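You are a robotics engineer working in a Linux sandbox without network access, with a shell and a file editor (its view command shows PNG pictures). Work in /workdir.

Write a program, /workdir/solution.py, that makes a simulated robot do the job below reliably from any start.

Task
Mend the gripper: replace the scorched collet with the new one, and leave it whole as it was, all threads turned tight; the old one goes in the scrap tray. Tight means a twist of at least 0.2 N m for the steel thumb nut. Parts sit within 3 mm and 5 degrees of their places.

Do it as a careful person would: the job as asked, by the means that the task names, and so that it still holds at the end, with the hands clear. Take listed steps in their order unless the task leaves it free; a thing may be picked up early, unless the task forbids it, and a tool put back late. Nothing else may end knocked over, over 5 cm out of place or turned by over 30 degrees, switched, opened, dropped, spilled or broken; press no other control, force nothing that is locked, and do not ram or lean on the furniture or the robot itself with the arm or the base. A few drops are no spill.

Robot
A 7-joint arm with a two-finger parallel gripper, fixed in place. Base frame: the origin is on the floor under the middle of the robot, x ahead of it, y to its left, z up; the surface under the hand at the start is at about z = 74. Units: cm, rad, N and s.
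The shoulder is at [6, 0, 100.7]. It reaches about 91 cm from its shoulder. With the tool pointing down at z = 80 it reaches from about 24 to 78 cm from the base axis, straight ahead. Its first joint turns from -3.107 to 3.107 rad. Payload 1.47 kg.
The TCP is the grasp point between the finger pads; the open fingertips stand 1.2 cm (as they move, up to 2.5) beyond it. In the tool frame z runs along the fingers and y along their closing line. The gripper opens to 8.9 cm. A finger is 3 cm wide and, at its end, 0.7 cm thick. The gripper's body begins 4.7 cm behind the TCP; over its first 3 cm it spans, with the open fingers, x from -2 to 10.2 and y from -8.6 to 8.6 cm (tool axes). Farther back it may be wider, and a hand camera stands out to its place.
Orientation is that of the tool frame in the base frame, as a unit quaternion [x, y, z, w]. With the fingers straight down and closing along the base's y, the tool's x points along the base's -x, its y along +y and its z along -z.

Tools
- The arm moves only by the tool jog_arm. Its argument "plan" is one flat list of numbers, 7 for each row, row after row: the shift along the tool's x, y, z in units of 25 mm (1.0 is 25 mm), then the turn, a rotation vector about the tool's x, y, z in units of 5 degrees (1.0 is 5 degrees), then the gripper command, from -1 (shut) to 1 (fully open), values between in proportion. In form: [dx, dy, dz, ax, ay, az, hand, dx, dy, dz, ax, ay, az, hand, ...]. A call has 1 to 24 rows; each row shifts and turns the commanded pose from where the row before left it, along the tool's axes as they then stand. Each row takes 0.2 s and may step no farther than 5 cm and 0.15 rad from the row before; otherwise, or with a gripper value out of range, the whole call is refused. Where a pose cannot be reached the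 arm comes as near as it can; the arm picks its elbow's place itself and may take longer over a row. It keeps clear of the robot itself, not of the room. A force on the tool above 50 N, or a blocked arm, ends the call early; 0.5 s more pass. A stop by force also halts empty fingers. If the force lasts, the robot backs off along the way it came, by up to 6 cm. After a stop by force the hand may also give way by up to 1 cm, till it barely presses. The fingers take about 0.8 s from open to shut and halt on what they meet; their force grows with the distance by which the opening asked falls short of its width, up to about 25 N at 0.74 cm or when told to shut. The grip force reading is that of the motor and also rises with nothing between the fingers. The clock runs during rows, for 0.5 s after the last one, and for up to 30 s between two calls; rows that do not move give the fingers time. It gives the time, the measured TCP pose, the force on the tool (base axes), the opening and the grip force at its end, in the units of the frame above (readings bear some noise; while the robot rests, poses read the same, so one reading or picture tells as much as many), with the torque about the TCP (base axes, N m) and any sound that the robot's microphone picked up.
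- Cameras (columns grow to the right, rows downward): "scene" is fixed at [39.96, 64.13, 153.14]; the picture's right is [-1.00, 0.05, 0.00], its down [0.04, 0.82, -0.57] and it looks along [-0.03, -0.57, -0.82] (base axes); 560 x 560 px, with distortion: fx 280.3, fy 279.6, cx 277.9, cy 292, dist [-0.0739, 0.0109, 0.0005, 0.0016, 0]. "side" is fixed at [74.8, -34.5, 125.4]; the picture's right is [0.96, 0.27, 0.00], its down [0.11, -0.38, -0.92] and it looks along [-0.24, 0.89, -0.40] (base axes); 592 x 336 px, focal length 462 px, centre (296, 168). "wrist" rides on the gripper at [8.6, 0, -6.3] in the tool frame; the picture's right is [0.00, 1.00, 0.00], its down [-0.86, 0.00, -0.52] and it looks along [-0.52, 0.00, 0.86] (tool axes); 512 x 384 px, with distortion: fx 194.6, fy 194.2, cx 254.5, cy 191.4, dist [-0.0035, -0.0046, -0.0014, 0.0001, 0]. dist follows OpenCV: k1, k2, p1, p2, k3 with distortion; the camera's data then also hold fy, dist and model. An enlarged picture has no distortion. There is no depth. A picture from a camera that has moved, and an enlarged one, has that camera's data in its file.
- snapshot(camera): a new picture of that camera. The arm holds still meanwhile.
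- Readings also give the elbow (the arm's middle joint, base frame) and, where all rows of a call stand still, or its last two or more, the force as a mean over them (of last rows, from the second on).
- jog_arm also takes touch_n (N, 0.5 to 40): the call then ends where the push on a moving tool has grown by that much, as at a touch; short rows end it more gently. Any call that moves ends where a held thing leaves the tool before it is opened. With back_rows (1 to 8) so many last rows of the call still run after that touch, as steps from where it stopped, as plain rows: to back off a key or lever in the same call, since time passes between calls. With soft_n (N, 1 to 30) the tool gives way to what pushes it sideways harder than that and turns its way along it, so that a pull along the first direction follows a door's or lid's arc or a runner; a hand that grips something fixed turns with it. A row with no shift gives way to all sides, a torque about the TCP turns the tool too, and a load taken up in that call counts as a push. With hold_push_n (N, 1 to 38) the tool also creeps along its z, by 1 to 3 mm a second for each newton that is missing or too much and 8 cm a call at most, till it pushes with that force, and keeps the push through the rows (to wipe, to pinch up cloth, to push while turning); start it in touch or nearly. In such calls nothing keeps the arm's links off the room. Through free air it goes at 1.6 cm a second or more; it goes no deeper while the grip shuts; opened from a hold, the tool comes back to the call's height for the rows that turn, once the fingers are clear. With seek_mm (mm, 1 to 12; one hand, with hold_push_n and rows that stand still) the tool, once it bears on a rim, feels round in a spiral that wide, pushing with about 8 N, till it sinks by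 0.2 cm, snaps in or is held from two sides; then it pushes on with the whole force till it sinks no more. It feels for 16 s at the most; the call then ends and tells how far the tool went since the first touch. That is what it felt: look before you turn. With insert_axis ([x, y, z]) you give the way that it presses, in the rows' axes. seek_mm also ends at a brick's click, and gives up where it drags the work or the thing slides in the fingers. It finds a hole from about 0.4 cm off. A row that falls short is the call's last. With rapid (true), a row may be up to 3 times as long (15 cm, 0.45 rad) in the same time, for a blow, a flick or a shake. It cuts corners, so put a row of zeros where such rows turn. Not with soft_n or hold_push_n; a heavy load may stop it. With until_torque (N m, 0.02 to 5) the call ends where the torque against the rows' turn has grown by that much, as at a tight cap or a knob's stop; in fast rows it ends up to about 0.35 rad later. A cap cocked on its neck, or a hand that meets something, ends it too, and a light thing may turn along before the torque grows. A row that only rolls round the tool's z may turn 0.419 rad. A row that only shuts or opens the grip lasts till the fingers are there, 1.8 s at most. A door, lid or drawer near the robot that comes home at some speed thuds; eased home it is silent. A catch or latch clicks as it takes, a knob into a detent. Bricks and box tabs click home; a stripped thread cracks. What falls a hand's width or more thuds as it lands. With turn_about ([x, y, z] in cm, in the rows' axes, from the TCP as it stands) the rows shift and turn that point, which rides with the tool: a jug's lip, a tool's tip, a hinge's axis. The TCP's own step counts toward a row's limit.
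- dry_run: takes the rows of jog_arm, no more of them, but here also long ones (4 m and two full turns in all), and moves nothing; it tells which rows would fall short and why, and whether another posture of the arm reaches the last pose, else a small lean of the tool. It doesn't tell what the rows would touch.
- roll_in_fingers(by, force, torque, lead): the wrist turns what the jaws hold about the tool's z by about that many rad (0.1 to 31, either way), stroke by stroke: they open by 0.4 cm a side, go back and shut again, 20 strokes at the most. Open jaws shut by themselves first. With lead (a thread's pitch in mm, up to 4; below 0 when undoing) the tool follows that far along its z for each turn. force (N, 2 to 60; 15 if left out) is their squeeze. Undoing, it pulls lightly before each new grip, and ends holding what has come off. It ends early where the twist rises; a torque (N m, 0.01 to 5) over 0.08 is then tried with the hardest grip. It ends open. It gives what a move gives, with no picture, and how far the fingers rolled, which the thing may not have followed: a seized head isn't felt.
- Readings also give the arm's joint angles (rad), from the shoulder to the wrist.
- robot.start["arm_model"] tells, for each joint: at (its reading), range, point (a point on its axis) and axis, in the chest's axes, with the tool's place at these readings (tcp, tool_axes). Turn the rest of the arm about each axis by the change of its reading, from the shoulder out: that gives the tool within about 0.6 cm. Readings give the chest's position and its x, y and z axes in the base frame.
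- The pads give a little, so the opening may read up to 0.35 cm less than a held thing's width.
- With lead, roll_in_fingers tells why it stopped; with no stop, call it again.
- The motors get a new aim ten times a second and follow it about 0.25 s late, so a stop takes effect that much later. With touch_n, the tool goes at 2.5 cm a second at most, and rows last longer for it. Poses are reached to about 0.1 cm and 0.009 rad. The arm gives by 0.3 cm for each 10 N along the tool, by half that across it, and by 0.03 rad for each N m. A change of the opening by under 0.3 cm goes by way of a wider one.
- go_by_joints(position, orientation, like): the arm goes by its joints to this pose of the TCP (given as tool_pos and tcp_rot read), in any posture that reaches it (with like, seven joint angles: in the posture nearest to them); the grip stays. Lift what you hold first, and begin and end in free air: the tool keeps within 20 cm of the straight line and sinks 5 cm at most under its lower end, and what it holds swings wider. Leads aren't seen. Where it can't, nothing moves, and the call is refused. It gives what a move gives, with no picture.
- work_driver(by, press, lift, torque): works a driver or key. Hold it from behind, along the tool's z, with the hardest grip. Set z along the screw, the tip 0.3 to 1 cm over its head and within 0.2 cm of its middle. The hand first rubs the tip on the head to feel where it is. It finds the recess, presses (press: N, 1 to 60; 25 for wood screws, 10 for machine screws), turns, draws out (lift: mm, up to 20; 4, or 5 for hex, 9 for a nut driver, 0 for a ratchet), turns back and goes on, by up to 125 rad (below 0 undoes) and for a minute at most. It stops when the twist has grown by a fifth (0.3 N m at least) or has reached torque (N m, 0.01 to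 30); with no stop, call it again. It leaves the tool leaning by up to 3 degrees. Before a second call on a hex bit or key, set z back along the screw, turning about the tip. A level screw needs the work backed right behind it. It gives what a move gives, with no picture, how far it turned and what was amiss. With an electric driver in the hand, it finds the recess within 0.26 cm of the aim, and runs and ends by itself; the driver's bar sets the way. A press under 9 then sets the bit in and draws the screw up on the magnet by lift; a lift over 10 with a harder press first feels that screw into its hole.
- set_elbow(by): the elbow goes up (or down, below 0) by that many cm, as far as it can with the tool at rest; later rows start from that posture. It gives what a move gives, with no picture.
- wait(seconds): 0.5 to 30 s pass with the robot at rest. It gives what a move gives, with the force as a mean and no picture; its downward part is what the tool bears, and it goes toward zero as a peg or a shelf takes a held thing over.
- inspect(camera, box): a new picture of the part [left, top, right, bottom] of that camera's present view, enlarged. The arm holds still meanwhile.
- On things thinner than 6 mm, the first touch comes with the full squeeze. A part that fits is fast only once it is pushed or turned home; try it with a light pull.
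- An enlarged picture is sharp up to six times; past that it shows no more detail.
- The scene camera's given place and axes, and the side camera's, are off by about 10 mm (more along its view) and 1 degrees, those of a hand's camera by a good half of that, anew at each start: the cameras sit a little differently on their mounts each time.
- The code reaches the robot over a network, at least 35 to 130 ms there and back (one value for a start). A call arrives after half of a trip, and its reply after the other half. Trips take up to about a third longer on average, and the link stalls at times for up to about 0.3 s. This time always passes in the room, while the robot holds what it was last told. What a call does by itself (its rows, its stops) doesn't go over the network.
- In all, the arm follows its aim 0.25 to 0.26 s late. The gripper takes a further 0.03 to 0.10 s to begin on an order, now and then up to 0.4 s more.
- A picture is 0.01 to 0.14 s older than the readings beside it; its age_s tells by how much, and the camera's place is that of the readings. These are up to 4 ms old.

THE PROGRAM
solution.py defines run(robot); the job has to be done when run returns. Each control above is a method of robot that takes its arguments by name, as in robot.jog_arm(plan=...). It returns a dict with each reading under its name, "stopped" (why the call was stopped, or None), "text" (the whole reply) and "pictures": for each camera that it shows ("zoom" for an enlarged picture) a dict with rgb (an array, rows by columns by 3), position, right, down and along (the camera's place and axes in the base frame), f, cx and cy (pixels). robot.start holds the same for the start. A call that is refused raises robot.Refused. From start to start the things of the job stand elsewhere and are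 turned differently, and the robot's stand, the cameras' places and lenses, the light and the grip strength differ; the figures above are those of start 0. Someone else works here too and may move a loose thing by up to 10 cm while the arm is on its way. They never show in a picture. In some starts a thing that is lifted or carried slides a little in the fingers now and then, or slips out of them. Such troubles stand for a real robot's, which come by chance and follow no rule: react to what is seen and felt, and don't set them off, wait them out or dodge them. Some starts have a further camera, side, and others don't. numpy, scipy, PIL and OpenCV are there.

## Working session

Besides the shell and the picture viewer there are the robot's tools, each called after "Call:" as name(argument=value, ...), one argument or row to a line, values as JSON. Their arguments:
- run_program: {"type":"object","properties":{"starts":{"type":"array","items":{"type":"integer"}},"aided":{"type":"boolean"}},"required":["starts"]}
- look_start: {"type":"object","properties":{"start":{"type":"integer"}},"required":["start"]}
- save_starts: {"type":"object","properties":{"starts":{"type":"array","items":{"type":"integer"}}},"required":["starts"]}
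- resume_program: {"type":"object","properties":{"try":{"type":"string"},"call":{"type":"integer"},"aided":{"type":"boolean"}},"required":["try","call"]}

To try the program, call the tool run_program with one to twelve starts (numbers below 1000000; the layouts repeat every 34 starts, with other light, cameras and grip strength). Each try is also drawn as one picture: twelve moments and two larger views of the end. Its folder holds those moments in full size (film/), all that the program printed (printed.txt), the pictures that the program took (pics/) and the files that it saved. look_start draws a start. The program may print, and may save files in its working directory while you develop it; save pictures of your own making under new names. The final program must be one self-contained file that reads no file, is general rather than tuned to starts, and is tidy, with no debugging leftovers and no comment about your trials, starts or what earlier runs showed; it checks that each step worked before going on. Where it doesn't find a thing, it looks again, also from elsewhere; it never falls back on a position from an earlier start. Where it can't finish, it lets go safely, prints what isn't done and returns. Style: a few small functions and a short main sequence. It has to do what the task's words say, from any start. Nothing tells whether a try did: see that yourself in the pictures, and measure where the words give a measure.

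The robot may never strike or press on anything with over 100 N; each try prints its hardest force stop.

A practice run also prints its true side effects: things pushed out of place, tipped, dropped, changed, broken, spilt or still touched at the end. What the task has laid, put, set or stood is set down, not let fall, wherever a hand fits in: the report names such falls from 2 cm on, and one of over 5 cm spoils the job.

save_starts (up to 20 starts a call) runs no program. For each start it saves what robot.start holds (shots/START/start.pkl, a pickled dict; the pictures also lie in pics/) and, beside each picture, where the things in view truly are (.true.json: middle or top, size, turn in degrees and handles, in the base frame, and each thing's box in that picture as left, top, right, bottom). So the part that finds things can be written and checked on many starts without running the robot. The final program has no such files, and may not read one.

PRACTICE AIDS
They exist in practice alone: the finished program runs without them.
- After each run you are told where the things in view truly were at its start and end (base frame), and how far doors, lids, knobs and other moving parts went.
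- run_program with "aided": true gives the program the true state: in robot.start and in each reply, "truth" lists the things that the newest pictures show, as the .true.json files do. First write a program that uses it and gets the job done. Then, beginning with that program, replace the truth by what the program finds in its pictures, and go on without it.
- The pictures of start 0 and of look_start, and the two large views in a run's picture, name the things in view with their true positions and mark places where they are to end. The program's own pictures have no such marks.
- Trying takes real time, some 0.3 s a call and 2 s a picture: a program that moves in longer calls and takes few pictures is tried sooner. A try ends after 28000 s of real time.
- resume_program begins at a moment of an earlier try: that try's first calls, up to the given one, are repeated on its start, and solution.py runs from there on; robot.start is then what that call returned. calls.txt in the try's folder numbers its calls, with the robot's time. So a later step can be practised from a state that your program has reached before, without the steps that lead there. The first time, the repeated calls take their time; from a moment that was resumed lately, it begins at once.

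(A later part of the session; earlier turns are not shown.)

```bash
cd /workdir; cat src/c_arm.py src/d_site.py
```

```text
# ---------------------------------------------------------------- moving

SHOULDER = np.array([6., 0., 100.7])
DOWN = pose(roll=np.pi)
LOOK = -0.54            # the tool's pitch at which the hand camera looks straight down
SWING = 2.4             # how far the wrist may turn either way
OPEN = 8.87
SAFE_Z, HIGH_Z = BENCH + 16, BENCH + 30


def polar(tool):
    """A tool pose as (azimuth, radius, z, yaw against the azimuth, pitch, roll)."""
    x, y, _ = tool[:3, 3] - SHOULDER
    yaw, pitch, roll = Rotation.from_matrix((tool @ DOWN)[:3, :3]).as_euler('ZYX')
    return np.array([np.arctan2(y, x), np.hypot(x, y), tool[2, 3], wrap(yaw - np.arctan2(y, x)), pitch, roll])


def tool_at(azimuth, radius, z, yaw=0., pitch=0., roll=0.):
    return pose(*SHOULDER[:2], z, azimuth) @ pose(radius, 0, 0, yaw, pitch, roll) @ DOWN


def reach_left(tool):
    """How much farther the arm could stretch at this pose."""
    wrist = apply(tool, np.array([0, 0, -24.7])) - SHOULDER
    along = wrist @ tool[:3, 2]
    return 64.9 - np.hypot(along, np.sqrt(wrist @ wrist - along ** 2) - 7.6)


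def fingertip(opening):
    """How far the fingertips stand beyond the TCP."""
    return np.sqrt(5.5 ** 2 - (opening / 2 - 0.89) ** 2) - 3


def hand_outline(opening):
    """Points on the underside of the hand: fingers, linkage, camera and wrist."""
    tip = fingertip(opening)
    fingers = [(x, side * (opening / 2 + out), tip - up)
               for x, side, (out, up) in product((-1.5, 0, 1.5), (-1, 1), ((0, 0), (0.7, 0), (2.5, 3.5)))]
    linkage = product((-2, 2), np.linspace(-8.6, 8.6, 9), [-4.7])
    camera = product(np.linspace(4, 10.2, 4), (-2, 2), [-4.7])
    return np.array([*fingers, *linkage, *camera, *np.vstack([ring(5.5, z=z)[::3, 0] for z in (-9, -16, -23)])])


class Arm:
    """Moves the tool, and takes the hand camera's pictures. `tool` is the measured pose, `aim` the commanded one."""

    def __init__(self, robot):
        self.robot, self.opening, self.lens = robot, OPEN, robot.start['pictures']['wrist']
        self.note(robot.start)
        camera = np.eye(4)
        camera[:3] = np.transpose([self.lens[key] for key in ('right', 'down', 'along', 'position')])
        self.mount = inv(self.tool) @ camera

    @property
    def z(self):
        return self.tool[2, 3]

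    def note(self, reply, aim=None):
        self.tool = pose(*reply['tool_pos'])
        self.tool[:3, :3] = Rotation.from_quat(reply['tcp_rot']).as_matrix()
        self.aim = self.tool if aim is None or reply['stopped'] or norm(aim - self.tool) > 1.5 else aim
        self.width, self.force = reply['gripper_width'], np.array(reply['contact_force'])
        if self.opening == 0 and (self.width < 0.8 or 'left the tool' in str(reply['stopped'])):
            raise Missed('the fingers are empty')

    def follow(self, path, **stops):
        """Goes through a list of poses. False if a touch or a twist ended that early."""
        for first in range(0, len(path), 24):
            poses = path[first:first + 24]
            steps = [inv(a) @ b for a, b in zip([path[first - 1] if first else self.aim] + poses, poses)]
            rows = [[*step[:3, 3] / 2.5, *Rotation.from_matrix(step[:3, :3]).as_rotvec(degrees=True) / 5,
                     2 * self.opening / OPEN - 1] for step in steps]
            reply = self.robot.jog_arm(plan=np.ravel(rows).round(5).tolist(), **stops)
            self.note(reply, poses[-1])
            if reply['stopped'] and not stops:
                raise Trouble(reply['stopped'])
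            if reply['stopped']:
                return False
        return True

    def path(self, goal, step):
        """Poses from here to a goal, round the robot's own column."""
        start = polar(self.aim)
        way = polar(goal) - start
        length = norm([way[0] * (start[1] + max(way[1], 0)), way[1], way[2]])
        count = int(max(length / step, norm([way[0] + way[3], way[4], way[5]]) / 0.12)) + 1
        return [tool_at(*start + way * k / count) for k in range(1, count + 1)]

    def move(self, goal, step=3.5, rest=1, **stops):
        return self.follow(self.path(goal, step) + [goal] * rest, **stops)

    def rise(self, z, step=3.5):
        self.move(at_height(self.aim, z), step, rest=0)

    def travel(self, goal, rest=1):
        """Goes up, across and down again, over all that stands on the bench."""
        if self.z < SAFE_Z - 0.5:
            self.rise(SAFE_Z)
        self.move(at_height(goal, max(goal[2, 3], SAFE_Z)), rest=rest)
        if goal[2, 3] < SAFE_Z - 0.5:
            self.move(goal, rest=rest)

    def settle(self, goal, within=0.04):
        """Goes to a pose in free air, making up by halves for what is measured to be amiss."""
        for _ in range(12):
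            amiss = polar(self.tool) - polar(goal)
            if apart(self.tool, goal) < within and abs(amiss[2]) < 2 * within and abs(amiss[3]) < within / 6:
                return
            if norm(self.aim - goal) < 1e-6:
                self.aim = tool_at(*polar(goal) + amiss / 2)
            self.move(goal)

    def feel(self, z, step=0.2):
        """Goes gently up or down to a height, giving way to rubbing. False if something stands in the way."""
        for _ in range(8):
            before = self.z
            if self.move(at_height(self.aim, z), step, touch_n=6):
                return True
            if abs(self.z - before) < 0.08:
                break
            if norm(self.force[:2]) > 2:
                self.move(pose(*self.force[:2] * 0.015) @ self.aim, rest=0)
        return False

    def spin(self, goal, rate=0.4, **stops):
        """Centres the upright tool on a goal close by, and turns it to that goal about its own axis."""
        start, end = polar(self.aim), polar(goal)
        count = int(abs(end[3] - start[3]) / rate) + 2
        return self.follow([tool_at(*end[:2], *step) for step in np.linspace(start[2:4], end[2:4], count)], **stops)

    def jaws(self, opening):
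        self.opening = opening
        self.follow([self.aim] * 2)

    def raise_elbow(self):
        with suppress(self.robot.Refused):
            self.note(self.robot.set_elbow(by=15))

    def unfold(self, goal):
        """Goes to the first pose, with the elbow up and the wrist in the middle of its range."""
        start = polar(self.tool)
        self.move(tool_at(*start[:3], np.clip(start[3], -2.2, 2.2)))
        with suppress(self.robot.Refused):
            self.note(self.robot.go_by_joints(position=goal[:3, 3].tolist(), like=[polar(goal)[0], .2, 0, 1.2, 0, 1.2, 0],
                                              orientation=Rotation.from_matrix(goal[:3, :3]).as_quat().tolist()))

    def view(self, place, span):
        """A picture of all within span of a place."""
        seen = (inv(self.tool @ self.mount) @ place)[:3, 3]
        size = np.array(self.lens['rgb'].shape[1::-1])
        half = size * np.clip(self.lens['f'] * span / seen[2] / size[1], 0.1, 0.5)
        middle = np.clip(self.lens['f'] * seen[:2] / seen[2] + size / 2, half, size - half)
        reply = self.robot.inspect(camera='wrist', box=[round(edge) for edge in (*middle - half, *middle + half)])
        return View(reply['pictures']['zoom'], self.tool, self.mount)

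    def look(self, place, span, z=SAFE_Z + 1):
        """Takes the camera over a place, or as near as is safe, and takes a picture."""
        azimuth, radius = polar(place)[:2]
        self.travel(tool_at(azimuth, np.clip(radius - 8, 32, 66), z, pitch=LOOK), rest=3)
        return self.view(place, span)


# ---------------------------------------------------------------- the survey

def sight_fixture(arm, azimuth):
    """A rough frame of the top of the stack, with y away from the robot."""
    arm.travel(tool_at(azimuth, 52, HIGH_Z, pitch=LOOK), rest=3)
    plane = tool_at(azimuth, 60, BENCH + COLLET_TOP) @ DOWN
    score, row = match(arm.view(plane, 35), COLLET_ROW, plane, (22, 30), np.arange(-np.pi, 0, 0.05), 0.2)[0]
    if score < 0.45:
        raise Missed('there is no row of collets')
    return row


def fit_stack(arm, views, top, first=None):
    """Fits the frame of the stack's top together with the camera's place on the hand."""
    rims = np.vstack([COLLET_ROW.rims] + [NUT.rims + [[x, 0, NUT.size[2]], [0, 0, 0]] for x in STUDS])
    x, share = fit(views, rims, lambda x: [inv(view.tool @ arm.mount @ pose(*x[:6])) @ top @ pose(*x[6:]) for view in views],
                   np.array([0.4, 0.4, 0.8, 0.01, 0.01, 0.01, 1, 1, 1, 0.05]), (8, 8, 5, 3, 3, 2, 2), first)
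    if share < 0.5:
        raise Missed("the stack doesn't look as it should")
    arm.mount = arm.mount @ pose(*x[:6])
    return top @ pose(*x[6:])


def calibrate(arm, top):
    """The exact frame of the stack's top, from pictures of many sides and then from close by the nuts."""
    views, first = [], []
    for yaw, pitch, along in ((0, LOOK, 0), (1.6, LOOK, 7), (1.6, 0, -7), (SWING, 0, 0),
                              (-1.6, LOOK, -7), (-1.6, 0, 7), (-SWING, 0, 0)):
        tool = turned_to(top @ pose(along), polar(top)[0] + yaw) @ pose(pitch=pitch) @ DOWN @ pose(-1.5, 0, -12)
        while reach_left(tool) < 1:
            tool = tool_at(*polar(tool) - [0, 0.5, 0, 0, 0, 0])
        arm.move(tool, rest=4)
        views.append(arm.view(top, 12))
        row = match(views[-1], COLLET_ROW, top, (1.7, 1.7), np.arange(-0.06, 0.061, 0.015), count=1)[0][1]
        first.append(inv(views[-1].camera) @ row)
    top = fit_stack(arm, views, top, first)
    for x, yaw in product(STUDS, (-np.pi / 2, np.pi / 2)):
        nut = top @ pose(x, 0, NUT.size[2])
        arm.travel(turned_to(raised(nut, 2.2), polar(nut)[0] + yaw) @ DOWN, rest=4)
        views.append(arm.view(nut, 5))
    return fit_stack(arm, views, top)


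def find_fixture(arm):
    """The frame of the gripper that is to be mended, on the bench under its middle."""
    arm.unfold(tool_at(0.25, 52, HIGH_Z, pitch=LOOK))
    for azimuth in (0.25, 0.7, -0.2, -0.7, -1.2, 1.2):
        with suppress(Missed):
            return raised(calibrate(arm, sight_fixture(arm, azimuth)), -COLLET_TOP)
    raise Trouble("the gripper that is to be mended can't be found")


def scorched_pins(view, fixture):
    """The pins whose collets aren't yellow."""
    return [pin for pin in PINS if tint(view, NEW_COLLET, fixture @ pose(pin, 0, COLLET_TOP)) < 0.5]


class Bench:
    """A map of the free bench round the fixture."""
    STEP, CELLS = 0.5, np.array([90, 70])

    def __init__(self, views, fixture):
        self.fixture = fixture
        free = np.any([colours(*view.flat(fixture, self.CELLS, self.STEP))['bench'] for view in views], 0)
        self.free = cv2.medianBlur(free.astype(np.uint8), 3)
        self.bulky = cv2.morphologyEx(1 - self.free, cv2.MORPH_OPEN, cv2.getStructuringElement(cv2.MORPH_ELLIPSE, (31, 31)))
        self.x, self.y = np.meshgrid(*[np.arange(-n, n + 1) * self.STEP for n in self.CELLS])
        radius = norm(apply(fixture, np.dstack([self.x, self.y, 0 * self.x]))[..., :2] - SHOULDER[:2], axis=2)
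        self.handy = (radius > 36) & (radius < 62) & (abs(self.x) < 36)
        self.free[(abs(self.x) < 15) & (self.y > -11)] = 0

    def reserve(self, kind):
        """The roomiest place that is left for a part."""
        room = cv2.distanceTransform(self.free, cv2.DIST_L2, 5) * self.STEP
        room = cv2.erode(room, np.ones((1, int((kind.size[0] - kind.size[1]) / self.STEP) + 1))) * self.handy
        if room.max() < kind.size[1] / 2 + 2:
            raise Trouble(f'there is no room on the bench for the {kind.name}')
        x, y = self.x.flat[room.argmax()], self.y.flat[room.argmax()]
        self.free[(abs(self.x - x) < kind.size[0] / 2) & (abs(self.y - y) < kind.size[1] / 2)] = 0
        return self.fixture @ pose(x, y, kind.size[2])

    def crowding(self, points):
        """The share of the points that lie over something bulky."""
        cells = apply(inv(self.fixture), points)[:, :2] / self.STEP + self.CELLS
        column, row = np.clip(cells, 0, 2 * self.CELLS).astype(int).T
        return self.bulky[row, column].mean()
```

```bash
cd /workdir; cat src/e_job.py; cat w/dev.py; cat w/h.py; cat w/sum.sh; cat mk.sh
```

```text
# ---------------------------------------------------------------- the job

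RIGHTING = 0.45     # the tool's pitch on a fallen part, from which it can turn by a quarter without meeting the bench


def grasp_pose(kind, place, pitch=0.):
    """The tool's pose on a part. A leaning hand grips with the low corner of its fingers."""
    corner = np.clip(3 * pitch, -1.2, 1.2) * kind.round
    shift = 0 if kind.round or not kind.righted else kind.size[2] - 0.8
    tips = kind.grip + (1.5 - abs(corner)) * abs(np.sin(pitch)) - kind.size[2]
    return place @ pose(shift, 0, tips, pitch=pitch) @ DOWN @ pose(-corner, 0, -fingertip(kind.size[1]))


def opening_for(kind):
    return kind.size[1] + (2.2 if kind.righted else 1.4)


def attitudes(kind):
    """The ways in which a part may stand or lie. A nut on its head comes first, as it looks like an upright one too."""
    while kind.righted:
        kind = kind.righted
    fallen = [other for other in FALLEN if other.name == kind.name]
    return [other for other in fallen if other.round] + [kind] + [other for other in fallen if not other.round]


def all_round(place):
    """A place, turned in all the ways that the wrist can follow."""
    return [turned_to(place, polar(place)[0] + yaw) for yaw in np.arange(-2.2, 2.3, 0.2)]


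class Job:
    def __init__(self, robot):
        self.arm = Arm(robot)
        self.held = self.grip = None      # the part in the hand, and its pose in the tool's frame

    # ------------------------------------------------------------ what stands where

    def part(self, kind, x, top):
        """A part of the stack. Its frames are turned as the hand will be that takes it."""
        home, spot = self.fixture @ pose(x, 0, top), self.bench.reserve(kind)
        if polar(spot)[3] < -np.pi / 2:
            home, spot = home @ pose(yaw=np.pi), spot @ pose(yaw=np.pi)
        if kind is NUT:
            home = turned_to(home, polar(home)[0] - SWING)
        return Part(kind, home, home, spot)

    def boxes(self, but):
        """The fixture and all loose things but one, as (top, size)."""
        boxes = [(part.place, part.kind.size) for part in self.parts if part is not but]
        if but is not self.tray:
            boxes += [(self.tray.place @ top, size) for top, size in TRAY_BOXES]
        return boxes + [(self.fixture @ top, size) for top, size in FIXTURE_BOXES]

    def ground(self, points, but, margin=0.):
        """The height of what is known to lie under points."""
        return np.max([np.where(beside(points, top, size) < margin, top[2, 3], self.fixture[2, 3])
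                       for top, size in self.boxes(but)], 0)

    def rests(self, part, kind, place):
        """Whether a part at this place would neither float nor stand inside another thing."""
        return abs(self.ground(place[:3, 3], part) + kind.size[2] - place[2, 3]) < 0.15

    def in_tray(self, part):
        return beside(part.place[:3, 3], self.tray.place, TRAY.size) < -1

    def roomiest(self, tools, part):
        """Of tool poses at a part, one that is within reach and keeps the hand clear; upright if that can be."""
        boxes, outline = self.boxes(part), hand_outline(opening_for(part.kind))

        def merit(tool):
            points = apply(tool, outline)
            yaw, pitch = abs(polar(tool)[3:5])
            return (2 * min(1.5, reach_left(tool), reach_left(at_height(tool, SAFE_Z)))
                    + min(1.2, *(gap(points, *box).min() for box in boxes)) - 2 * self.bench.crowding(points)
                    - 0.1 * max(0, 30 - norm(points[-1, :2] - SHOULDER[:2])) - 0.1 * apart(tool, part.place)
                    - 0.3 * (pitch > 0.01) - 0.3 * pitch - 0.02 * yaw - 9 * (yaw > 2.85))

        return max(tools, key=merit)

    # ------------------------------------------------------------ finding

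    def sightings(self, part, view, middle, spread, levels=()):
        """Places in a picture that look like the part, on the bench or on other levels; the likeliest first."""
        found = [(score, kind, place) for kind, z in product(attitudes(part.kind), {self.fixture[2, 3], *levels})
                 for score, place in candidates(view, kind, at_height(middle, z + kind.size[2]), spread)
                 if score > 0.45 and self.rests(part, kind, place)]
        return [place for _, _, place in sorted(found, key=lambda one: -one[0])]

    def guesses(self, part):
        """Where a loose thing may be: where it was last, on anything near there, then ever farther on the bench."""
        yield part.place
        span = 16 + part.kind.size[0] / 2
        levels = [top[2, 3] for top, size in self.boxes(part) if min(size[:2]) > 4 and part.kind.size[0] < 5]
        yield from self.sightings(part, self.arm.look(part.place, span), part.place, 14, levels)[:8]
        spots = [self.fixture @ pose(x, y) for x, y in product((-36, -18, 0, 18, 36), (-22, -6, 10))]
        for spot in sorted(spots, key=lambda spot: apart(spot, part.place)):
            yield from self.sightings(part, self.arm.look(spot, span), spot, 16)[:4]

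    def find(self, part):
        tried = []
        for guess in self.guesses(part):
            if any(apart(guess, other) < 1 for other in tried[1:]):
                continue
            tried.append(guess)
            ground = at_height(guess, self.ground(guess[:3, 3], part))
            view = self.arm.look(raised(ground, part.kind.size[2]), 5 + part.kind.size[0] / 2)
            for kind in attitudes(part.kind):
                place = recognise(view, kind, raised(ground, kind.size[2]))
                if place is not None and self.rests(part, kind, place):
                    if not kind.righted and np.cos(heading(place) - heading(part.place)) < 0:
                        place = place @ pose(yaw=np.pi)
                    part.kind, part.place = kind, place
                    return
        raise Trouble(f"the {part.kind.name} can't be found")

    def still_there(self, part):
        """Looks once more from where the hand is, past the fingers."""
        place = recognise(self.arm.view(part.place, part.kind.size[0] / 2 + 1.5), part.kind.shape, part.place, 0.5, 0.4)
        part.place = part.place if place is None else place
        return place is not None

    def at_home(self, part, sure=0.55):
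        return recognise(self.arm.look(part.home, 5 + part.kind.size[0] / 2), part.kind, part.home, 0.2, sure) is not None

    # ------------------------------------------------------------ taking

    def grasps(self, part):
        kind = part.kind
        if part.place is part.home:
            return [grasp_pose(kind, part.home)]
        if kind.round:
            pitches = [RIGHTING] if kind.righted else np.arange(0, -1, -0.15)
            return [grasp_pose(kind, place, pitch) for place, pitch in product(all_round(part.place), pitches)]
        if kind.righted:
            yaws = [0, np.pi] if kind.righted is SPACER else [0] if abs(polar(part.place @ DOWN)[3]) < 2.8 else [-0.3, 0.3]
            return [grasp_pose(kind, part.place @ pose(yaw=yaw), RIGHTING) for yaw in yaws]
        return [grasp_pose(kind, part.place @ pose(x)) for x in (0, -2, 2)]

    def take(self, part):
        """Grips a part, undoes it if need be, and lifts it clear."""
        arm, kind, loose = self.arm, part.kind, part.place is not part.home
        grasp = self.roomiest(self.grasps(part), part)
        arm.jaws(opening_for(kind))
        above = raised(grasp, kind.size[2] + (2 if kind.righted else 0.6))
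        arm.travel(above)
        arm.settle(above, 0.08)
        if not arm.feel(grasp[2, 3], 0.3) and arm.z > grasp[2, 3] + 0.3:
            raise Missed(f'something is in the way at the {kind.name}')
        if loose and not kind.righted and not self.still_there(part):
            raise Missed(f'the {kind.name} is no longer there')
        part.place = part.place.copy()
        arm.jaws(0)
        if abs(arm.width - kind.size[1]) > 0.35:
            raise Missed(f'the {kind.name} is gripped badly')
        x, _, z = (inv(arm.tool) @ part.place)[:3, 3]
        self.held, self.grip = part, pose(x, 0, z) @ DOWN @ pose(pitch=-polar(grasp)[4])
        if kind is NUT and not loose:
            self.unscrew(part)
        if not arm.feel(self.clear_height(arm.tool), 0.4):
            raise Missed(f"the {kind.name} doesn't come free")

    def carry(self, part, put):
        """Takes a part and puts it somewhere, beginning anew when it is missed or lost.

        A part that has fallen over, or that can't be taken squarely from the bench, is first stood on its spot.
        """
        for _ in range(12):
            try:
                self.arm.raise_elbow()
                if part.place is not part.home:
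                    self.find(part)
                if part is self.old and self.in_tray(part):
                    return
                on_bench = part.place[2, 3] < self.fixture[2, 3] + part.kind.size[2] + 0.2
                self.take(part)
                if part.kind.righted:
                    self.set_right()
                elif put == self.seat and (abs(polar(self.arm.tool)[4]) > 0.05 or not on_bench):
                    self.park()
                else:
                    return put()
            except Missed:
                self.recover(part)
        raise Trouble(f"the {part.kind.name} couldn't be moved")

    def recover(self, part):
        """Frees the hand after a miss. A part that was lost over its own place may have dropped back into it."""
        arm, lost, self.held = self.arm, self.held, None
        if lost:
            part.place = at_height(turned_to(arm.tool @ self.grip, heading(part.place)), part.place[2, 3])
        arm.jaws(opening_for(part.kind))
        arm.feel(max(arm.z, SAFE_Z), 0.5)
        if lost and apart(part.place, part.home) < 4 and self.at_home(part, 0.33):
            part.place = part.home

    # ------------------------------------------------------------ putting

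    def clear_height(self, tool):
        """The least height of the tool at which the hand and what it holds pass safely over everything."""
        kind = self.held.kind
        points = apply(tool, np.vstack([hand_outline(kind.size[1]), apply(self.grip, kind.rims[:, 0] - [0, 0, kind.size[2]])]))
        under = np.maximum(self.ground(points, self.held, 2), self.fixture[2, 3] + 2.8)
        return tool[2, 3] + (under + 1.8 - points[:, 2]).max()

    def haul(self, place):
        """Takes the held part over a place: low, and over the fixture only by the short way from its front."""
        arm, goal = self.arm, place @ inv(self.grip)
        gates = [pose(*-10 * self.fixture[:3, 1]) @ tool for tool in (arm.aim, goal)
                 if beside(tool[:3, 3], self.fixture, STRIPPER.size) < 0 and apart(arm.tool, goal) > 1]
        for stop in gates + [goal]:
            z = max(map(self.clear_height, [arm.tool] + arm.path(stop, 1.5)))
            arm.rise(z, 2.5)
            arm.move(at_height(stop, z), 2.5)

    def release(self, place):
        self.held.place = place
        self.arm.jaws(opening_for(self.held.kind))
        self.held = None
        self.arm.rise(SAFE_Z, 2)

    def set_down(self, place):
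        """Lowers the held part till it stands, and lets go. False if it meets something else."""
        depth = (place @ inv(self.grip))[2, 3]
        self.haul(place)
        self.arm.feel(depth + 0.8, 0.5)
        if self.arm.feel(depth - 1.5, 0.12) or self.arm.z > depth + 1.3:
            return False
        self.release(at_height(turned_to(self.arm.tool @ self.grip, heading(place)), place[2, 3]))
        return True

    def park(self):
        part = self.held
        for _ in range(3):
            spot = at_height(part.spot, self.fixture[2, 3] + part.kind.size[2])
            tools = [place @ inv(self.grip) for place in (all_round(spot) if part.kind.size[0] < 5 else [spot])]
            part.place = spot
            if self.set_down(self.roomiest(tools, part) @ self.grip):
                return
            part.spot = turned_to(self.bench.reserve(part.kind), heading(part.spot))
        raise Trouble(f"the {part.kind.name} can't be set down")

    def set_right(self):
        """Parks a fallen part with a quarter turn toward upright."""
        was, self.held.kind = self.held.kind, self.held.kind.righted
        down, up = (kind.size[2] / 2 * kind.round for kind in (was, was.righted))
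        self.grip = self.grip @ pose(z=-down, pitch=np.pi / 2) @ pose(z=up)
        self.park()

    def scrap(self):
        for _ in range(4):
            floor = raised(self.tray.place, TRAY_FLOOR - TRAY.size[2] + self.held.kind.size[2])
            floor = turned_to(floor, polar(floor)[0])
            self.haul(floor)
            if self.still_there(self.tray) and self.set_down(floor):
                return
            self.find(self.tray)
        raise Trouble("the scorched collet can't be put in the tray")

    def gauge(self):
        """Measures how the part lies between the fingers."""
        kind, guess = self.held.kind, self.arm.tool @ self.grip
        self.grip = inv(self.arm.tool) @ measure(self.arm.view(guess, kind.size[0] / 2 + 1.5), kind.shape, guess)

    def seat(self):
        """Slides the held part down its pin or studs."""
        arm, part = self.arm, self.held
        place = part.home @ (pose(z=THREAD, yaw=2 * SWING) if part.kind is NUT else pose())
        entry = at_height(place, self.fixture[2, 3] + (PIN_TOP if part is self.new else STUD_TOP) + part.kind.size[2] + 0.3)
        self.haul(place)
        for x, y in ((0, 0), (0, 0), (.15, 0), (-.15, 0), (0, .15), (0, -.15), (.3, 0), (-.3, 0)):
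            self.gauge()
            arm.settle(entry @ pose(x, y) @ inv(self.grip))
            depth = (place @ inv(self.grip))[2, 3]
            arm.feel(depth - 0.4)
            if arm.z < depth + 0.3 and (part.kind is not NUT or self.run_down(part)):
                return self.release(part.home)
            arm.feel(self.clear_height(arm.tool), 0.4)
        self.park()
        raise Missed(f"the {part.kind.name} doesn't go home")

    # ------------------------------------------------------------ the nuts

    def stroke(self, nut, angle, rate=0.4, **stops):
        """Grips a nut anew and turns it along its thread, clockwise from above. Gives the angle that the hand went."""
        def place(turned):
            height = np.clip(nut.place[2, 3] - nut.home[2, 3] - turned * LEAD / (2 * np.pi), 0, THREAD)
            return turned_to(raised(nut.home, height), polar(nut.home)[0] + angle / 2 - turned)

        self.arm.jaws(opening_for(NUT))
        self.arm.spin(grasp_pose(NUT, place(0)))
        self.arm.settle(grasp_pose(NUT, place(0)), 0.1)
        self.arm.jaws(0)
        self.arm.spin(grasp_pose(NUT, place(angle)), rate, **stops)
        turned = angle / 2 - polar(self.arm.tool)[3]
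        nut.place = place(turned)
        return turned

    def comes_off(self):
        """Pulls lightly at the nut in the hand."""
        return self.arm.move(raised(self.arm.aim, 0.9), 0.15, touch_n=6)

    def unscrew(self, nut):
        for _ in range(20):
            self.stroke(nut, -2 * SWING)
            if self.comes_off():
                return
        raise Trouble("a thumb nut doesn't come off")

    def run_down(self, nut):
        """Screws a nut to just short of its seat, as one nut alone would tilt the stack. False if it doesn't catch."""
        nut.place = raised(nut.home, THREAD)
        self.stroke(nut, 2 * SWING)
        if self.comes_off():
            return False
        for _ in range(10):
            self.stroke(nut, 2 * SWING, until_torque=TIGHT)
            if nut.place[2, 3] < nut.home[2, 3] + 1.2 * LEAD:
                return True
        raise Trouble('a thumb nut jams on its thread')

    def tighten(self, nut):
        """Gives a nut a short stroke. If it resists at once it is tight, and is turned on till the fingers slip."""
        above = raised(grasp_pose(NUT, turned_to(nut.home, polar(nut.home)[0] + SWING / 2)), 2)
        self.arm.travel(above)
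        self.arm.settle(above, 0.08)
        self.arm.feel(above[2, 3] - 1.9, 0.3)
        tight = self.stroke(nut, SWING, 0.11, until_torque=TIGHT) < 0.6
        if tight:
            self.stroke(nut, 1.6, 0.11)
        self.arm.jaws(opening_for(NUT))
        return tight

    # ------------------------------------------------------------ the steps

    def survey(self):
        """Finds the gripper, its scorched collet, the new one and the tray, and room for the parts."""
        arm = self.arm
        self.fixture = find_fixture(arm)
        views = [arm.look(self.fixture @ pose(x, y), 50, HIGH_Z) for x, y in ((-22, -14), (22, -14), (0, 0))]
        self.bench = Bench(views, self.fixture)
        pins = scorched_pins(arm.look(raised(self.fixture, COLLET_TOP), 9, HIGH_Z - 8), self.fixture)
        if len(pins) != 1:
            raise Trouble(f'{len(pins)} collets look scorched')
        keeper, stripper = self.part(KEEPER, 0, KEEPER_TOP), self.part(STRIPPER, 0, COLLET_TOP)
        self.nuts = [self.part(NUT, x, COLLET_TOP + NUT.size[2]) for x in STUDS]
        spacers = [self.part(SPACER, x, KEEPER_TOP + SPACER.size[2]) for x in STUDS]
        self.stack = [keeper, *spacers, stripper, *self.nuts]
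        self.new = self.part(NEW_COLLET, pins[0], COLLET_TOP)
        self.old = Part(OLD_COLLET, self.new.home, self.new.home, self.new.spot)
        self.tray = Part(TRAY, self.fixture)
        self.parts = [*self.stack, self.old, self.new]
        for part in (self.new, self.tray):
            seen = (place for view in views[::-1] for place in self.sightings(part, view, self.fixture, 36))
            part.place = next(seen, self.fixture)
            self.find(part)

    def take_apart(self):
        for part in self.stack[::-1]:
            self.carry(part, self.park)

    def change_collet(self):
        self.carry(self.old, self.scrap)
        self.carry(self.new, self.seat)

    def put_together(self):
        for part in self.stack:
            self.carry(part, self.seat)

    def tighten_nuts(self):
        """Tightens the nuts in turn, till both have been found tight twice running."""
        tight = []
        for nut in self.nuts * 12:
            tight.append(self.tighten(nut))
            if sum(tight[-4:]) == 4:
                return
        raise Trouble("the thumb nuts don't get tight")

    def check(self):
        for part in (self.new, *self.stack[-3:]):
            if not self.at_home(part):
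                raise Trouble(f"the {part.kind.name} isn't in its place")
        self.find(self.old)
        if not self.in_tray(self.old):
            raise Trouble("the scorched collet isn't in the tray")

    def withdraw(self):
        """Sets down what the hand holds, and takes the hand clear."""
        with suppress(Trouble):
            if self.held and self.arm.feel(SAFE_Z):
                self.park()
        self.arm.jaws(max(self.arm.width + 1.4, self.arm.opening) if self.arm.width < 7 else OPEN)
        self.arm.rise(SAFE_Z + 4)
        self.arm.move(tool_at(polar(self.arm.tool)[0], 45, HIGH_Z))


def run(robot):
    job = Job(robot)
    steps = [job.survey, job.take_apart, job.change_collet, job.put_together, job.tighten_nuts, job.check]
    try:
        while steps:
            steps[0]()
            steps.pop(0)
    except (Trouble, robot.Refused) as trouble:
        print(f'Stopped: {trouble}. Not done: {", ".join(step.__name__.replace("_", " ") for step in steps)}.')
    with suppress(Trouble, robot.Refused):
        job.withdraw()


# ================================================================ DEV LOGGING
import pickle, time, traceback
np.set_printoptions(suppress=True, precision=2, linewidth=200)
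_LOG = None; _SHOTS = []; _T = {'t': 0, 'truth': []}
def log(*a):
    global _LOG
    if _LOG is None: _LOG = open('log.txt', 'w')
    print(*a, file=_LOG, flush=True)
def _p(f):
    if f is None or not isinstance(f, np.ndarray) or f.shape != (4, 4):
        k = getattr(f, 'kind', f); return k.name + (' INVERTED' if k.round else ' LYING') * bool(k.righted) if isinstance(k, Kind) else getattr(f, '__name__', f)
    up = f if f[2, 2] > 0 else f @ DOWN
    return '%s%s' % (f[:3, 3], Rotation.from_matrix(up[:3, :3]).as_euler('ZYX', degrees=True).round(1))
_note = Arm.note
def _note2(self, r, aim=None):
    _T['t'] = r['t']
    try: _note(self, r, aim)
    finally:
        ex = {k: v for k, v in r.items() if k not in ('text', 'pictures', 'truth', 'chest position', 'chest axes', 't', 'tool_pos', 'tcp_rot', 'contact_force', 'torque', 'gripper_width', 'grasp_force', 'joint angles', 'elbow', "joints allow a turn about the tool's z of", 'mean force', 'arm_model') and v}
        log('     .', r['t'], _p(self.tool), 'aim', (self.aim - self.tool)[:3, 3], 'F', r['contact_force'], 'Tz', r['torque'][2], 'w', r['gripper_width'], r['grasp_force'], 'q3', r['joint angles'][2], 'q7', r['joint angles'][6], 'ez', r['elbow'][2], str(ex)[:330].replace('the force on the tool changed by as much as was asked', 'touch') if ex else '')
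Arm.note = _note2
_view = Arm.view
def _view2(self, place, span):
    robot = self.robot
    class R:
        def inspect(s, **k):
            r = robot.inspect(**k); _T['truth'] = r.get('truth', [])
            pic = dict(r['pictures']['zoom']); pic['png'] = cv2.imencode('.png', pic.pop('rgb'))[1]
            _SHOTS.append(dict(pic=pic, tool=self.tool, mount=self.mount, place=place, truth=_T['truth'], t=_T['t'], tag='<'.join([f.name for f in traceback.extract_stack()[-4::-1] if f.name != 'g'][:2])))
            log('   shot', len(_SHOTS) - 1, k['box']); return r
    self.robot = R()
    try: return _view(self, place, span)
    finally: self.robot = robot
Arm.view = _view2
def _truth(kind, place):
    c = [t for t in _T['truth'] if kind.name in t['name'] and 'centre' in t]
    if not c or place is None: return 'truth %s' % [(t['centre'], t['yaw'], t['tilt']) for t in c]
    t = min(c, key=lambda t: norm(t['centre'][:2] - place[:2, 3]))
    return 'ERR %s yaw %s tilt %s' % (raised(place, 0)[:3, 3] - place[:3, 2] * kind.size[2] / 2 * (kind.round or not kind.righted) - t['centre'], t['yaw'], t['tilt'])
def _wrap(owner, name, ind, extra=None):
    f = owner[name] if isinstance(owner, dict) else getattr(owner, name)
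    def g(*a, **k):
        args = [_p(x) for x in a if not isinstance(x, (Job, Arm, View, Bench))]
        if not extra: log(ind + name.upper(), _T['t'], *args)
        t0 = time.process_time()
        try: r = f(*a, **k)
        except Exception as e:
            log(ind + name.upper(), 'RAISED', repr(e)); raise
        if extra: log(ind + name, *args, '->', extra(a, r), '(%.1fs)' % (time.process_time() - t0))
        return r
    g.__name__ = name
    owner.__setitem__(name, g) if isinstance(owner, dict) else setattr(owner, name, g)
G = globals()
for n in ('survey', 'take_apart', 'change_collet', 'put_together', 'tighten_nuts', 'check', 'withdraw', 'carry', 'recover'): _wrap(Job, n, '')
for n in ('find', 'take', 'seat', 'set_down', 'scrap', 'unscrew', 'set_right', 'release'): _wrap(Job, n, ' ')
_wrap(Job, 'tighten', '', lambda a, r: '%.2f' % r)
_wrap(Job, 'stroke', '   ', lambda a, r: '%.2f z %.2f' % (r, a[0].arm.z))
_wrap(Job, 'run_down', ' ', lambda a, r: r)
_wrap(Job, 'roomiest', '  ', lambda a, r: '%s polar %s reach %.1f' % (_p(r), polar(r), reach_left(r)))
_wrap(Bench, 'reserve', '  ', lambda a, r: '%s local %s' % (_p(r), (inv(a[0].fixture) @ r)[:2, 3]))
_wrap(Arm, 'feel', '   ', lambda a, r: '%s z %.2f' % (r, a[0].z))
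_wrap(Arm, 'settle', '   ', lambda a, r: 'off %s' % ((a[0].tool - a[1])[:3, 3]))
_wrap(G, 'calibrate', ' ', lambda a, r: '%s %s' % (_p(r), _truth(STRIPPER, None)))
_wrap(G, 'fit', '     ', lambda a, r: '%s %.2f' % (r[0].round(3).tolist(), r[1]))
_fit = G['fit']
_wrap(G, 'recognise', '  ', lambda a, r: '%s %s' % (_p(r), _truth(a[1], r)))
_wrap(G, 'measure', '  ', lambda a, r: 'moved %s %s' % (_p(inv(a[2]) @ r), _truth(a[1], r)))
_wrap(Job, 'at_home', '  ', lambda a, r: r)
_wrap(Job, 'sightings', '  ', lambda a, r: [_p(x) for x in r])
_wrap(Job, 'haul', '  ')
_wrap(G, 'candidates', '   ', lambda a, r: ['%.2f %s' % (x[0], x[1][:3, 3]) for x in r[:3]])
_wrap(G, 'tint', '   ', lambda a, r: '%.2f' % r)
_p0 = _p
def _p(f):
    if callable(f) or isinstance(f, (list, tuple)) or (isinstance(f, np.ndarray) and f.shape != (4, 4)): return getattr(f, '__name__', '')
    return _p0(f)
_run = run
def run(robot):
    try: _run(robot)
    except Exception:
        log(traceback.format_exc()); raise
    finally: pickle.dump(_SHOTS, open('shots.pkl', 'wb'))
import pickle,glob,time,sys,re
exec(open('/workdir/w/clean.py').read())
np.set_printoptions(suppress=True,precision=2,linewidth=170)
def shots(run):
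    S=pickle.load(open(f'/workdir/runs/{run}/shots.pkl','rb'))
    for s in S: s['pic']['rgb']=cv2.imdecode(s['pic']['png'],1)
    return S
def V(s): return View(s['pic'],s['tool'],s['mount'])
def fixture_of(run):
    l=[l for l in open(f'/workdir/runs/{run}/log.txt') if l.startswith(' calibrate')][-1].split('->')[1]
    n=[float(x) for x in re.findall(r'-?\d+\.?\d*',l)[:4]]
    return pose(*n[:2],n[2]-(9.8 if n[2]>80 else 0),np.radians(n[3]))
def sheet(ims,cols,out='/workdir/w/m.png'):
    ims=list(ims)
    while len(ims)%cols: ims.append(ims[0]*0)
    cv2.imwrite(out,np.vstack([np.hstack(ims[i:i+cols]) for i in range(0,len(ims),cols)]))
def tile(s,txt,sc=1):
    im=cv2.resize(np.ascontiguousarray(s['pic']['rgb'][...,::-1]),(int(512*sc),int(384*sc)),interpolation=cv2.INTER_AREA); cv2.putText(im,txt,(3,14),0,0.45,(0,255,255),1); return im
def overlay(s,kind,place,txt='',sc=1):
    v=V(s); im=np.ascontiguousarray(s['pic']['rgb'][...,::-1])
    for p in v.pixels(apply(inv(v.camera)@place,kind.rims[:,0])): cv2.circle(im,(int(p[0]*16),int(p[1]*16)),14,(0,0,255),-1,cv2.LINE_AA,4)
    im=cv2.resize(im,(int(512*sc),int(384*sc)),interpolation=cv2.INTER_AREA); cv2.putText(im,txt,(3,14),0,0.45,(0,255,255),1); return im
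#!/bin/sh
for r in /workdir/runs/$1*; do echo "== $(basename $r) $(cat $r/printed.txt | cut -c1-100)"; grep 'RAISED' $r/log.txt | grep -v '^CARRY\|^ SEAT\|^ SET_DOWN' | sed 's/^ *//; s/Missed//' | cut -c1-70 | uniq -c | sed 's/^ *//' | tr '\n' ';'; echo " seats $(grep -c '^ SEAT [0-9]' $r/log.txt) gauges $(grep -c '^  measure' $r/log.txt) maxq3 $(grep -o 'q3 [-0-9.]*' $r/log.txt | tr -d - | sort -k2 -n | tail -1) reach $(grep -c 'out of reach' $r/log.txt)"; awk '/^TIGHTEN_NUTS/{p=1} p' $r/log.txt | grep '   stroke' | awk '{printf "%s ", $(NF-3)}'; echo; done
#!/bin/sh
cd /workdir; cat src/a_geo.py src/b_see.py src/c_arm.py src/d_site.py src/e_job.py > w/clean.py
if [ "$1" = clean ]; then cp w/clean.py solution.py; else cat w/clean.py w/dev.py $1 > solution.py; fi
python3 -c "exec(open('/workdir/solution.py').read())"; wc -l w/clean.py
```

```bash
cd /workdir; ls runs | tail -20; head -c 6000 runs/021_start12/log.txt; echo; echo ------; grep -h '^     fit' runs/02[01]*/log.txt | awk 'length($0)>90' | head -60
```

```text
017_start9
018_start2
019_start1
019_start2
020_start1
020_start2
020_start8
020_start9
021_start10
021_start11
021_start12
021_start13
021_start14
021_start15
021_start16
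021_start17
021_start18
021_start19
021_start3
021_start8
     . 0.0 [ 39.09   2.37 112.04][179.9  -0.   -0.1] aim [0. 0. 0.] F [0.1, 0.8, 1.0] Tz 0.03 w 8.88 0.0 q3 -0.775 q7 -2.368 ez 121.53 
SURVEY 0.0
     . 2.4 [ 39.06   2.23 112.06][130.2   0.1   0.2] aim [ 0.03  0.14 -0.02] F [0.0, 0.8, -0.2] Tz -0.01 w 8.88 0.1 q3 -0.724 q7 -1.665 ez 124.74 
     . 5.1 [ 56.38  12.87 103.97][ 14.2 -30.7  -0.1] aim [0. 0. 0.] F [-0.6, 0.8, -0.4] Tz 0.0 w 8.88 0.0 q3 -0.007 q7 0.009 ez 130.38 
     . 6.5 [ 56.39  12.86 103.98][ 14.3 -30.8  -0.1] aim [-0.01  0.01  0.02] F [0.6, -0.1, 0.0] Tz 0.0 w 8.88 0.1 q3 -0.007 q7 0.007 ez 130.38 
   shot 0 [0, 0, 512, 384]
     . 16.7 [ 53.18 -14.03  93.2 ][-16.7 -31.1   0.2] aim [-0.33 -0.34  0.12] F [0.3, 0.1, -1.0] Tz -0.05 w 8.88 0.1 q3 -0.239 q7 0.079 ez 130.53 
   shot 1 [100, 39, 423, 281]
     . 21.5 [ 58.41 -30.79  93.3 ][ 74.7 -31.1  -0. ] aim [-0.21  0.04  0.02] F [0.6, -0.3, 0.1] Tz 0.01 w 8.88 0.1 q3 -0.49 q7 -2.239 ez 118.81 
   shot 2 [73, 0, 395, 241]
     . 24.8 [ 59.51 -10.98  95.84][74.9 -0.3 -0.2] aim [-0.14 -0.03 -0.04] F [0.6, 0.7, 0.7] Tz 0.02 w 8.88 0.0 q3 -0.688 q7 -1.665 ez 127.14 
   shot 3 [136, 111, 408, 314]
     . 28.2 [ 60.91 -17.82  95.83][120.7  -0.2  -0.1] aim [-0.17 -0.03 -0.03] F [0.0, -0.5, 0.4] Tz 0.01 w 8.88 0.0 q3 -0.552 q7 -2.567 ez 125.41 
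   shot 4 [94, 37, 415, 278]
     . 34.2 [62.26 -7.03 94.01][-41.5 -22.    0.6] aim [-0.08  0.02  0.04] F [0.2, 1.1, -0.3] Tz 0.02 w 8.88 0.1 q3 -1.194 q7 0.508 ez 127.18 
     . 37.6 [62.2  -2.45 93.46][-108.5  -30.7    0.4] aim [-0.03 -0.05 -0.14] F [-0.1, 0.8, -0.9] Tz -0.03 w 8.88 0.0 q3 -1.269 q7 1.646 ez 116.45 
   shot 5 [74, 0, 394, 240]
     . 40.8 [ 60.64 -22.22  95.85][-108.3    0.3    0.2] aim [ 0.02  0.08 -0.05] F [-0.3, -0.2, 1.0] Tz -0.03 w 8.88 0.1 q3 -1.114 q7 1.131 ez 121.87 
   shot 6 [141, 108, 413, 313]
     . 44.0 [ 61.4  -15.87  95.86][-154.     0.4    0.2] aim [-0.07 -0.05 -0.06] F [-0.4, -0.8, -1.2] Tz -0.02 w 8.88 0.1 q3 -1.279 q7 1.967 ez 121.1 
   shot 7 [96, 35, 418, 277]
     fit   <lambda>    -> [0.479, 1.022, 0.281, 0.007, -0.019, 0.004, 0.258, 0.577, 0.748, -0.027] 0.60 (0.2s)
     . 48.0 [60.7  -7.96 89.97][-98.    0.1   0.1] aim [-0.16 -0.04  0.03] F [0.0, 0.0, 0.2] Tz -0.03 w 8.88 0.1 q3 -1.121 q7 1.157 ez 123.04 
     . 49.7 [60.59 -8.01 88.13][-98.    0.1   0.1] aim [-0.05  0.01  0.07] F [-0.8, -0.2, -0.2] Tz -0.01 w 8.88 0.1 q3 -1.096 q7 1.143 ez 122.5 
   shot 8 [140, 141, 367, 311]
     . 50.9 [60.67 -8.02 89.89][-97.9   0.1   0.1] aim [-0.13  0.02  0.11] F [-0.3, 1.0, -0.3] Tz 0.0 w 8.88 0.0 q3 -1.131 q7 1.148 ez 122.69 
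     . 56.3 [60.56 -8.05 89.99][62.  -0.1 -0.1] aim [-0.02  0.05  0.01] F [-1.0, 0.5, -0.7] Tz -0.01 w 8.88 0.1 q3 -0.62 q7 -1.408 ez 126.17 
     . 58.3 [60.52 -7.91 89.98][81.8 -0.  -0.2] aim [ 0.02 -0.09  0.02] F [0.1, 0.4, -0.4] Tz 0.02 w 8.88 0.0 q3 -0.555 q7 -1.73 ez 126.31 
     . 60.0 [60.59 -8.02 88.24][81.8 -0.  -0.2] aim [-0.05  0.02 -0.04] F [0.7, -0.3, 0.8] Tz 0.01 w 8.88 0.1 q3 -0.583 q7 -1.756 ez 125.86 
   shot 9 [139, 140, 364, 309]
     . 61.0 [60.67 -8.   90.  ][81.9  0.1 -0.1] aim [-0.13 -0.    0.  ] F [-0.7, 0.1, 0.2] Tz 0.0 w 8.88 0.0 q3 -0.586 q7 -1.744 ez 126.05 
     . 66.5 [ 61.1  -22.49  89.95][-81.   -0.    0.2] aim [-0.12  0.01  0.05] F [-0.3, 0.3, 0.5] Tz -0.01 w 8.88 0.0 q3 -1.047 q7 0.623 ez 120.08 
     . 68.9 [ 60.73 -25.63  89.97][-114.7    0.3    0.2] aim [-0.16  0.03  0.03] F [0.1, -0.7, -0.5] Tz -0.03 w 8.88 0.0 q3 -1.103 q7 1.134 ez 118.71 
     . 70.5 [ 60.77 -25.64  88.29][-114.7    0.3    0.2] aim [-0.2   0.04 -0.09] F [-0.2, -0.7, -0.1] Tz -0.02 w 8.88 0.1 q3 -1.11 q7 1.114 ez 118.05 
   shot 10 [143, 139, 369, 308]
     . 71.7 [ 60.72 -25.52  90.1 ][-114.7    0.3    0.2] aim [-0.15 -0.08 -0.1 ] F [-0.7, 0.3, -0.5] Tz -0.04 w 8.88 0.1 q3 -1.124 q7 1.127 ez 118.82 
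     . 77.1 [ 60.69 -25.5   89.95][45.4 -0.3  0.1] aim [-0.12 -0.1   0.05] F [-0.7, 0.4, 0.1] Tz -0.01 w 8.88 0.0 q3 -0.63 q7 -1.457 ez 122.55 
     . 79.2 [ 60.74 -25.6   89.98][65.1 -0.3  0.1] aim [-0.17 -0.    0.02] F [0.0, -0.2, -0.3] Tz 0.0 w 8.88 0.0 q3 -0.59 q7 -1.787 ez 122.47 
     . 80.8 [ 60.64 -25.65  88.12][65.1 -0.4 -0.1] aim [-0.07  0.05  0.08] F [-0.1, 0.3, -0.2] Tz 0.02 w 8.88 0.2 q3 -0.579 q7 -1.796 ez 122.19 
   shot 11 [137, 141, 365, 311]
     fit   <lambda>   None -> [-0.032, 0.047, 0.332, -0.006, 0.002, 0.008, -0.041, -0.051, -0.116, 0.0] 0.48 (0.3s)
 CALIBRATE RAISED Missed("the stack doesn't look as it should")
     . 82.1 [ 60.7  -25.63  89.85][65.1 -0.2 -0.1] aim [-0.13  0.03  0.15] F [0.5, 0.0, 0.2] Tz 0.01 w 8.88 0.0 q3 -0.583 q7 -1.785 ez 122.82 
     . 87.5 [ 45.54  33.49 104.2 ][ 40.3 -30.9   0. ] aim [ 0.23  0.01 -0.2 ] F [0.1, 0.4, -0.6] Tz 0.02 w 8.88 0.1 q3 -0.093 q7 0.028 ez 130.53 
   shot 12 [0, 0, 512, 384]
     . 97.0 [ 56.97 -10.33 104.11][-11.4 -31.1   0.3] aim [-0.01 -0.   -0.11] F [0.2, 0.3, -0.9] Tz 0.0 w 8.88 0.1 q3 -0.438 q7 0.129 ez 130.35 
   shot 13 [0, 0, 512, 384]
     . 104.9 [ 51.96 -12.96  93.27][-15.5 -31.    0.1] aim [-0.26 -0.01  0.05] F [-0.3, 0.5, 0.1] Tz 0.01 w 8.88 0.1 q3 -0.508 q7 0.227 ez 130.41 
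   shot 14 [93, 28, 420, 273]
     . 109.5 [ 57.03 -29.21  93.21][ 76.1 -31.3  -0.2] aim [-0.13 -0.02  0.11] F [0.1, -0.4, 0.1] Tz 0.01 w 8.88 0.0 q3 -2.077 q7 -1.744 ez 117.15 
   shot 15 [75, 0, 400, 244]
     . 112.7 [58.56 -9.49 95.87][76.4 -0.2 -0.1] aim [ 0.09  0.03 -0.07] F [-0.6, 0.2, -0.6] Tz 0.01 w 8.88 0.0 q3 -2.039 q7 -1.234 ez 126.64 
   shot 16 [132, 101, 407, 308]
     . 115.9 [ 59.75 -16.18  95.9 ][122.2  -0.2  -0.3] aim [-0.09 -0.1  -0.1 ] F [0.1, -0.2, 0.7] Tz 0.0 w 8.88 0.0 q3 -1.955 q7 -2.051 ez 123.52 
   shot 17 [91, 27, 415, 269]
     . 121.8 [61.22 -5.52 94.1 ][-39.8 -22.1   0.2] aim [ 0.02  0.09 -0.05] F [0.6, 0.8, -0.3] Tz 0.04 w 8.88 0.1 q3 -2.321 q7 1.047 ez 128.76 
     . 125.3 [61.28 -0.78 93.47][-107.3  -30.9    0.3] aim [-0.02 -0.11 -0.15] F [0.4, 0.8, -0.4] Tz 0.02 w 8.88 0.1 q3 -2.382 q7 2.384 ez 122.67 
   shot 18 [75, 0, 398, 242]
     . 128.3 [ 59.27 -20.52  95.95][-107.     0.1    0.4] 
------
     fit   <lambda>    -> [-0.238, -0.074, -0.672, -0.009, 0.003, 0.006, 0.675, 0.516, -0.046, 0.021] 0.97 (0.2s)
     fit   <lambda>   None -> [-0.055, -0.029, 0.023, 0.001, 0.002, -0.001, 0.001, -0.003, 0.005, -0.0] 0.80 (0.2s)
     fit   <lambda>    -> [0.413, -0.347, 0.557, -0.005, 0.0, -0.004, 0.553, -0.234, -0.014, 0.006] 0.96 (0.1s)
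     fit   <lambda>   None -> [0.014, -0.042, 0.018, -0.0, -0.001, -0.002, 0.002, -0.001, -0.004, 0.0] 0.81 (0.3s)
     fit   <lambda>    -> [0.085, -0.148, -0.129, -0.003, 0.002, -0.002, 0.374, 0.099, -0.001, -0.027] 0.98 (0.2s)
     fit   <lambda>   None -> [-0.027, 0.015, -0.008, 0.004, 0.001, 0.001, 0.001, -0.005, 0.027, -0.004] 0.81 (0.4s)
     fit   <lambda>    -> [-0.143, 0.25, -0.124, 0.0, 0.008, -0.007, -0.072, -0.541, -0.01, 0.005] 0.89 (0.2s)
     fit   <lambda>   None -> [-0.014, 0.02, -0.003, -0.001, 0.001, 0.001, -0.01, -0.008, 0.042, 0.001] 0.75 (0.3s)
     fit   <lambda>    -> [0.018, -0.544, 0.489, -0.007, 0.001, -0.004, 0.522, 0.032, -0.015, 0.005] 0.97 (0.1s)
     fit   <lambda>   None -> [-0.026, -0.017, -0.002, 0.0, 0.001, -0.001, -0.005, -0.012, 0.015, 0.0] 0.80 (0.2s)
     fit   <lambda>    -> [-0.017, 0.259, 0.537, -0.002, 0.003, 0.001, 0.401, -0.504, 0.028, 0.004] 0.94 (0.2s)
     fit   <lambda>   None -> [-0.041, 0.013, 0.003, -0.002, 0.002, 0.001, 0.002, 0.002, -0.011, 0.003] 0.78 (0.2s)
     fit   <lambda>    -> [0.479, 1.022, 0.281, 0.007, -0.019, 0.004, 0.258, 0.577, 0.748, -0.027] 0.60 (0.2s)
     fit   <lambda>   None -> [-0.032, 0.047, 0.332, -0.006, 0.002, 0.008, -0.041, -0.051, -0.116, 0.0] 0.48 (0.3s)
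     fit   <lambda>    -> [-0.424, -1.987, 4.102, -0.04, 0.015, -0.016, 0.173, 1.647, -3.678, 0.062] 0.60 (0.2s)
     fit   <lambda>   None -> [0.084, -0.041, 0.138, 0.001, -0.009, 0.002, -0.092, 0.038, -0.101, -0.007] 0.50 (0.3s)
     fit   <lambda>    -> [-0.017, 0.184, 0.037, 0.002, 0.001, 0.007, 0.034, -0.076, -0.039, -0.028] 0.90 (0.2s)
     fit   <lambda>   None -> [-0.047, 0.005, -0.001, -0.0, 0.002, 0.001, -0.01, -0.007, 0.025, 0.001] 0.76 (0.3s)
     fit   <lambda>    -> [-0.745, 0.095, -0.003, -0.003, -0.007, 0.001, -0.922, 0.397, 0.023, 0.004] 0.96 (0.2s)
     fit   <lambda>   None -> [0.01, -0.021, -0.012, -0.001, -0.0, -0.001, -0.01, 0.0, 0.008, 0.002] 0.79 (0.2s)
     fit   <lambda>    -> [0.734, 0.263, 0.296, -0.008, 0.009, -0.001, 0.846, -0.821, 0.048, 0.006] 0.94 (0.2s)
     fit   <lambda>   None -> [0.023, -0.01, 0.011, -0.0, -0.001, -0.0, 0.006, 0.002, -0.005, -0.0] 0.77 (0.2s)
     fit   <lambda>    -> [-0.283, 0.577, -0.035, 0.006, -0.016, 0.017, -0.341, -0.528, -0.108, -0.027] 0.66 (0.2s)
     fit   <lambda>   None -> [-0.267, 0.112, -0.324, 0.002, 0.012, 0.001, 0.018, -0.008, 0.137, 0.003] 0.54 (0.3s)
     fit   <lambda>    -> [0.441, 0.097, -0.648, -0.005, -0.003, 0.013, 0.703, 0.507, 0.045, 0.019] 0.93 (0.2s)
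     fit   <lambda>   None -> [-0.051, -0.013, 0.002, -0.001, 0.003, -0.0, 0.003, -0.002, -0.002, 0.002] 0.77 (0.3s)
     fit   <lambda>    -> [-0.245, -0.487, 0.119, 0.004, -0.001, -0.006, 0.064, 0.327, 0.051, 0.004] 0.95 (0.2s)
     fit   <lambda>   None -> [-0.071, -0.016, 0.036, -0.001, 0.004, -0.0, 0.006, 0.007, -0.014, 0.002] 0.79 (0.3s)
     fit   <lambda>    -> [-0.267, -0.053, 0.881, -0.004, -0.001, -0.003, -0.295, -0.237, 0.014, -0.008] 0.93 (0.2s)
     fit   <lambda>   None -> [-0.048, -0.012, 0.001, 0.002, 0.002, -0.0, -0.0, -0.005, 0.009, -0.001] 0.79 (0.2s)
     fit   <lambda>    -> [0.25, -0.037, 0.366, 0.004, 0.002, -0.009, 0.169, -0.465, -0.001, -0.029] 0.95 (0.2s)
     fit   <lambda>   None -> [-0.006, 0.013, 0.001, 0.001, 0.0, 0.001, -0.005, -0.004, 0.013, -0.0] 0.81 (0.3s)
     fit   <lambda>    -> [0.092, -0.153, -0.128, 0.0, 0.001, -0.001, 0.389, 0.093, -0.003, -0.029] 0.98 (0.2s)
     fit   <lambda>   None -> [-0.036, 0.026, 0.024, -0.0, 0.002, 0.002, -0.004, 0.001, -0.003, 0.001] 0.82 (0.3s)
```

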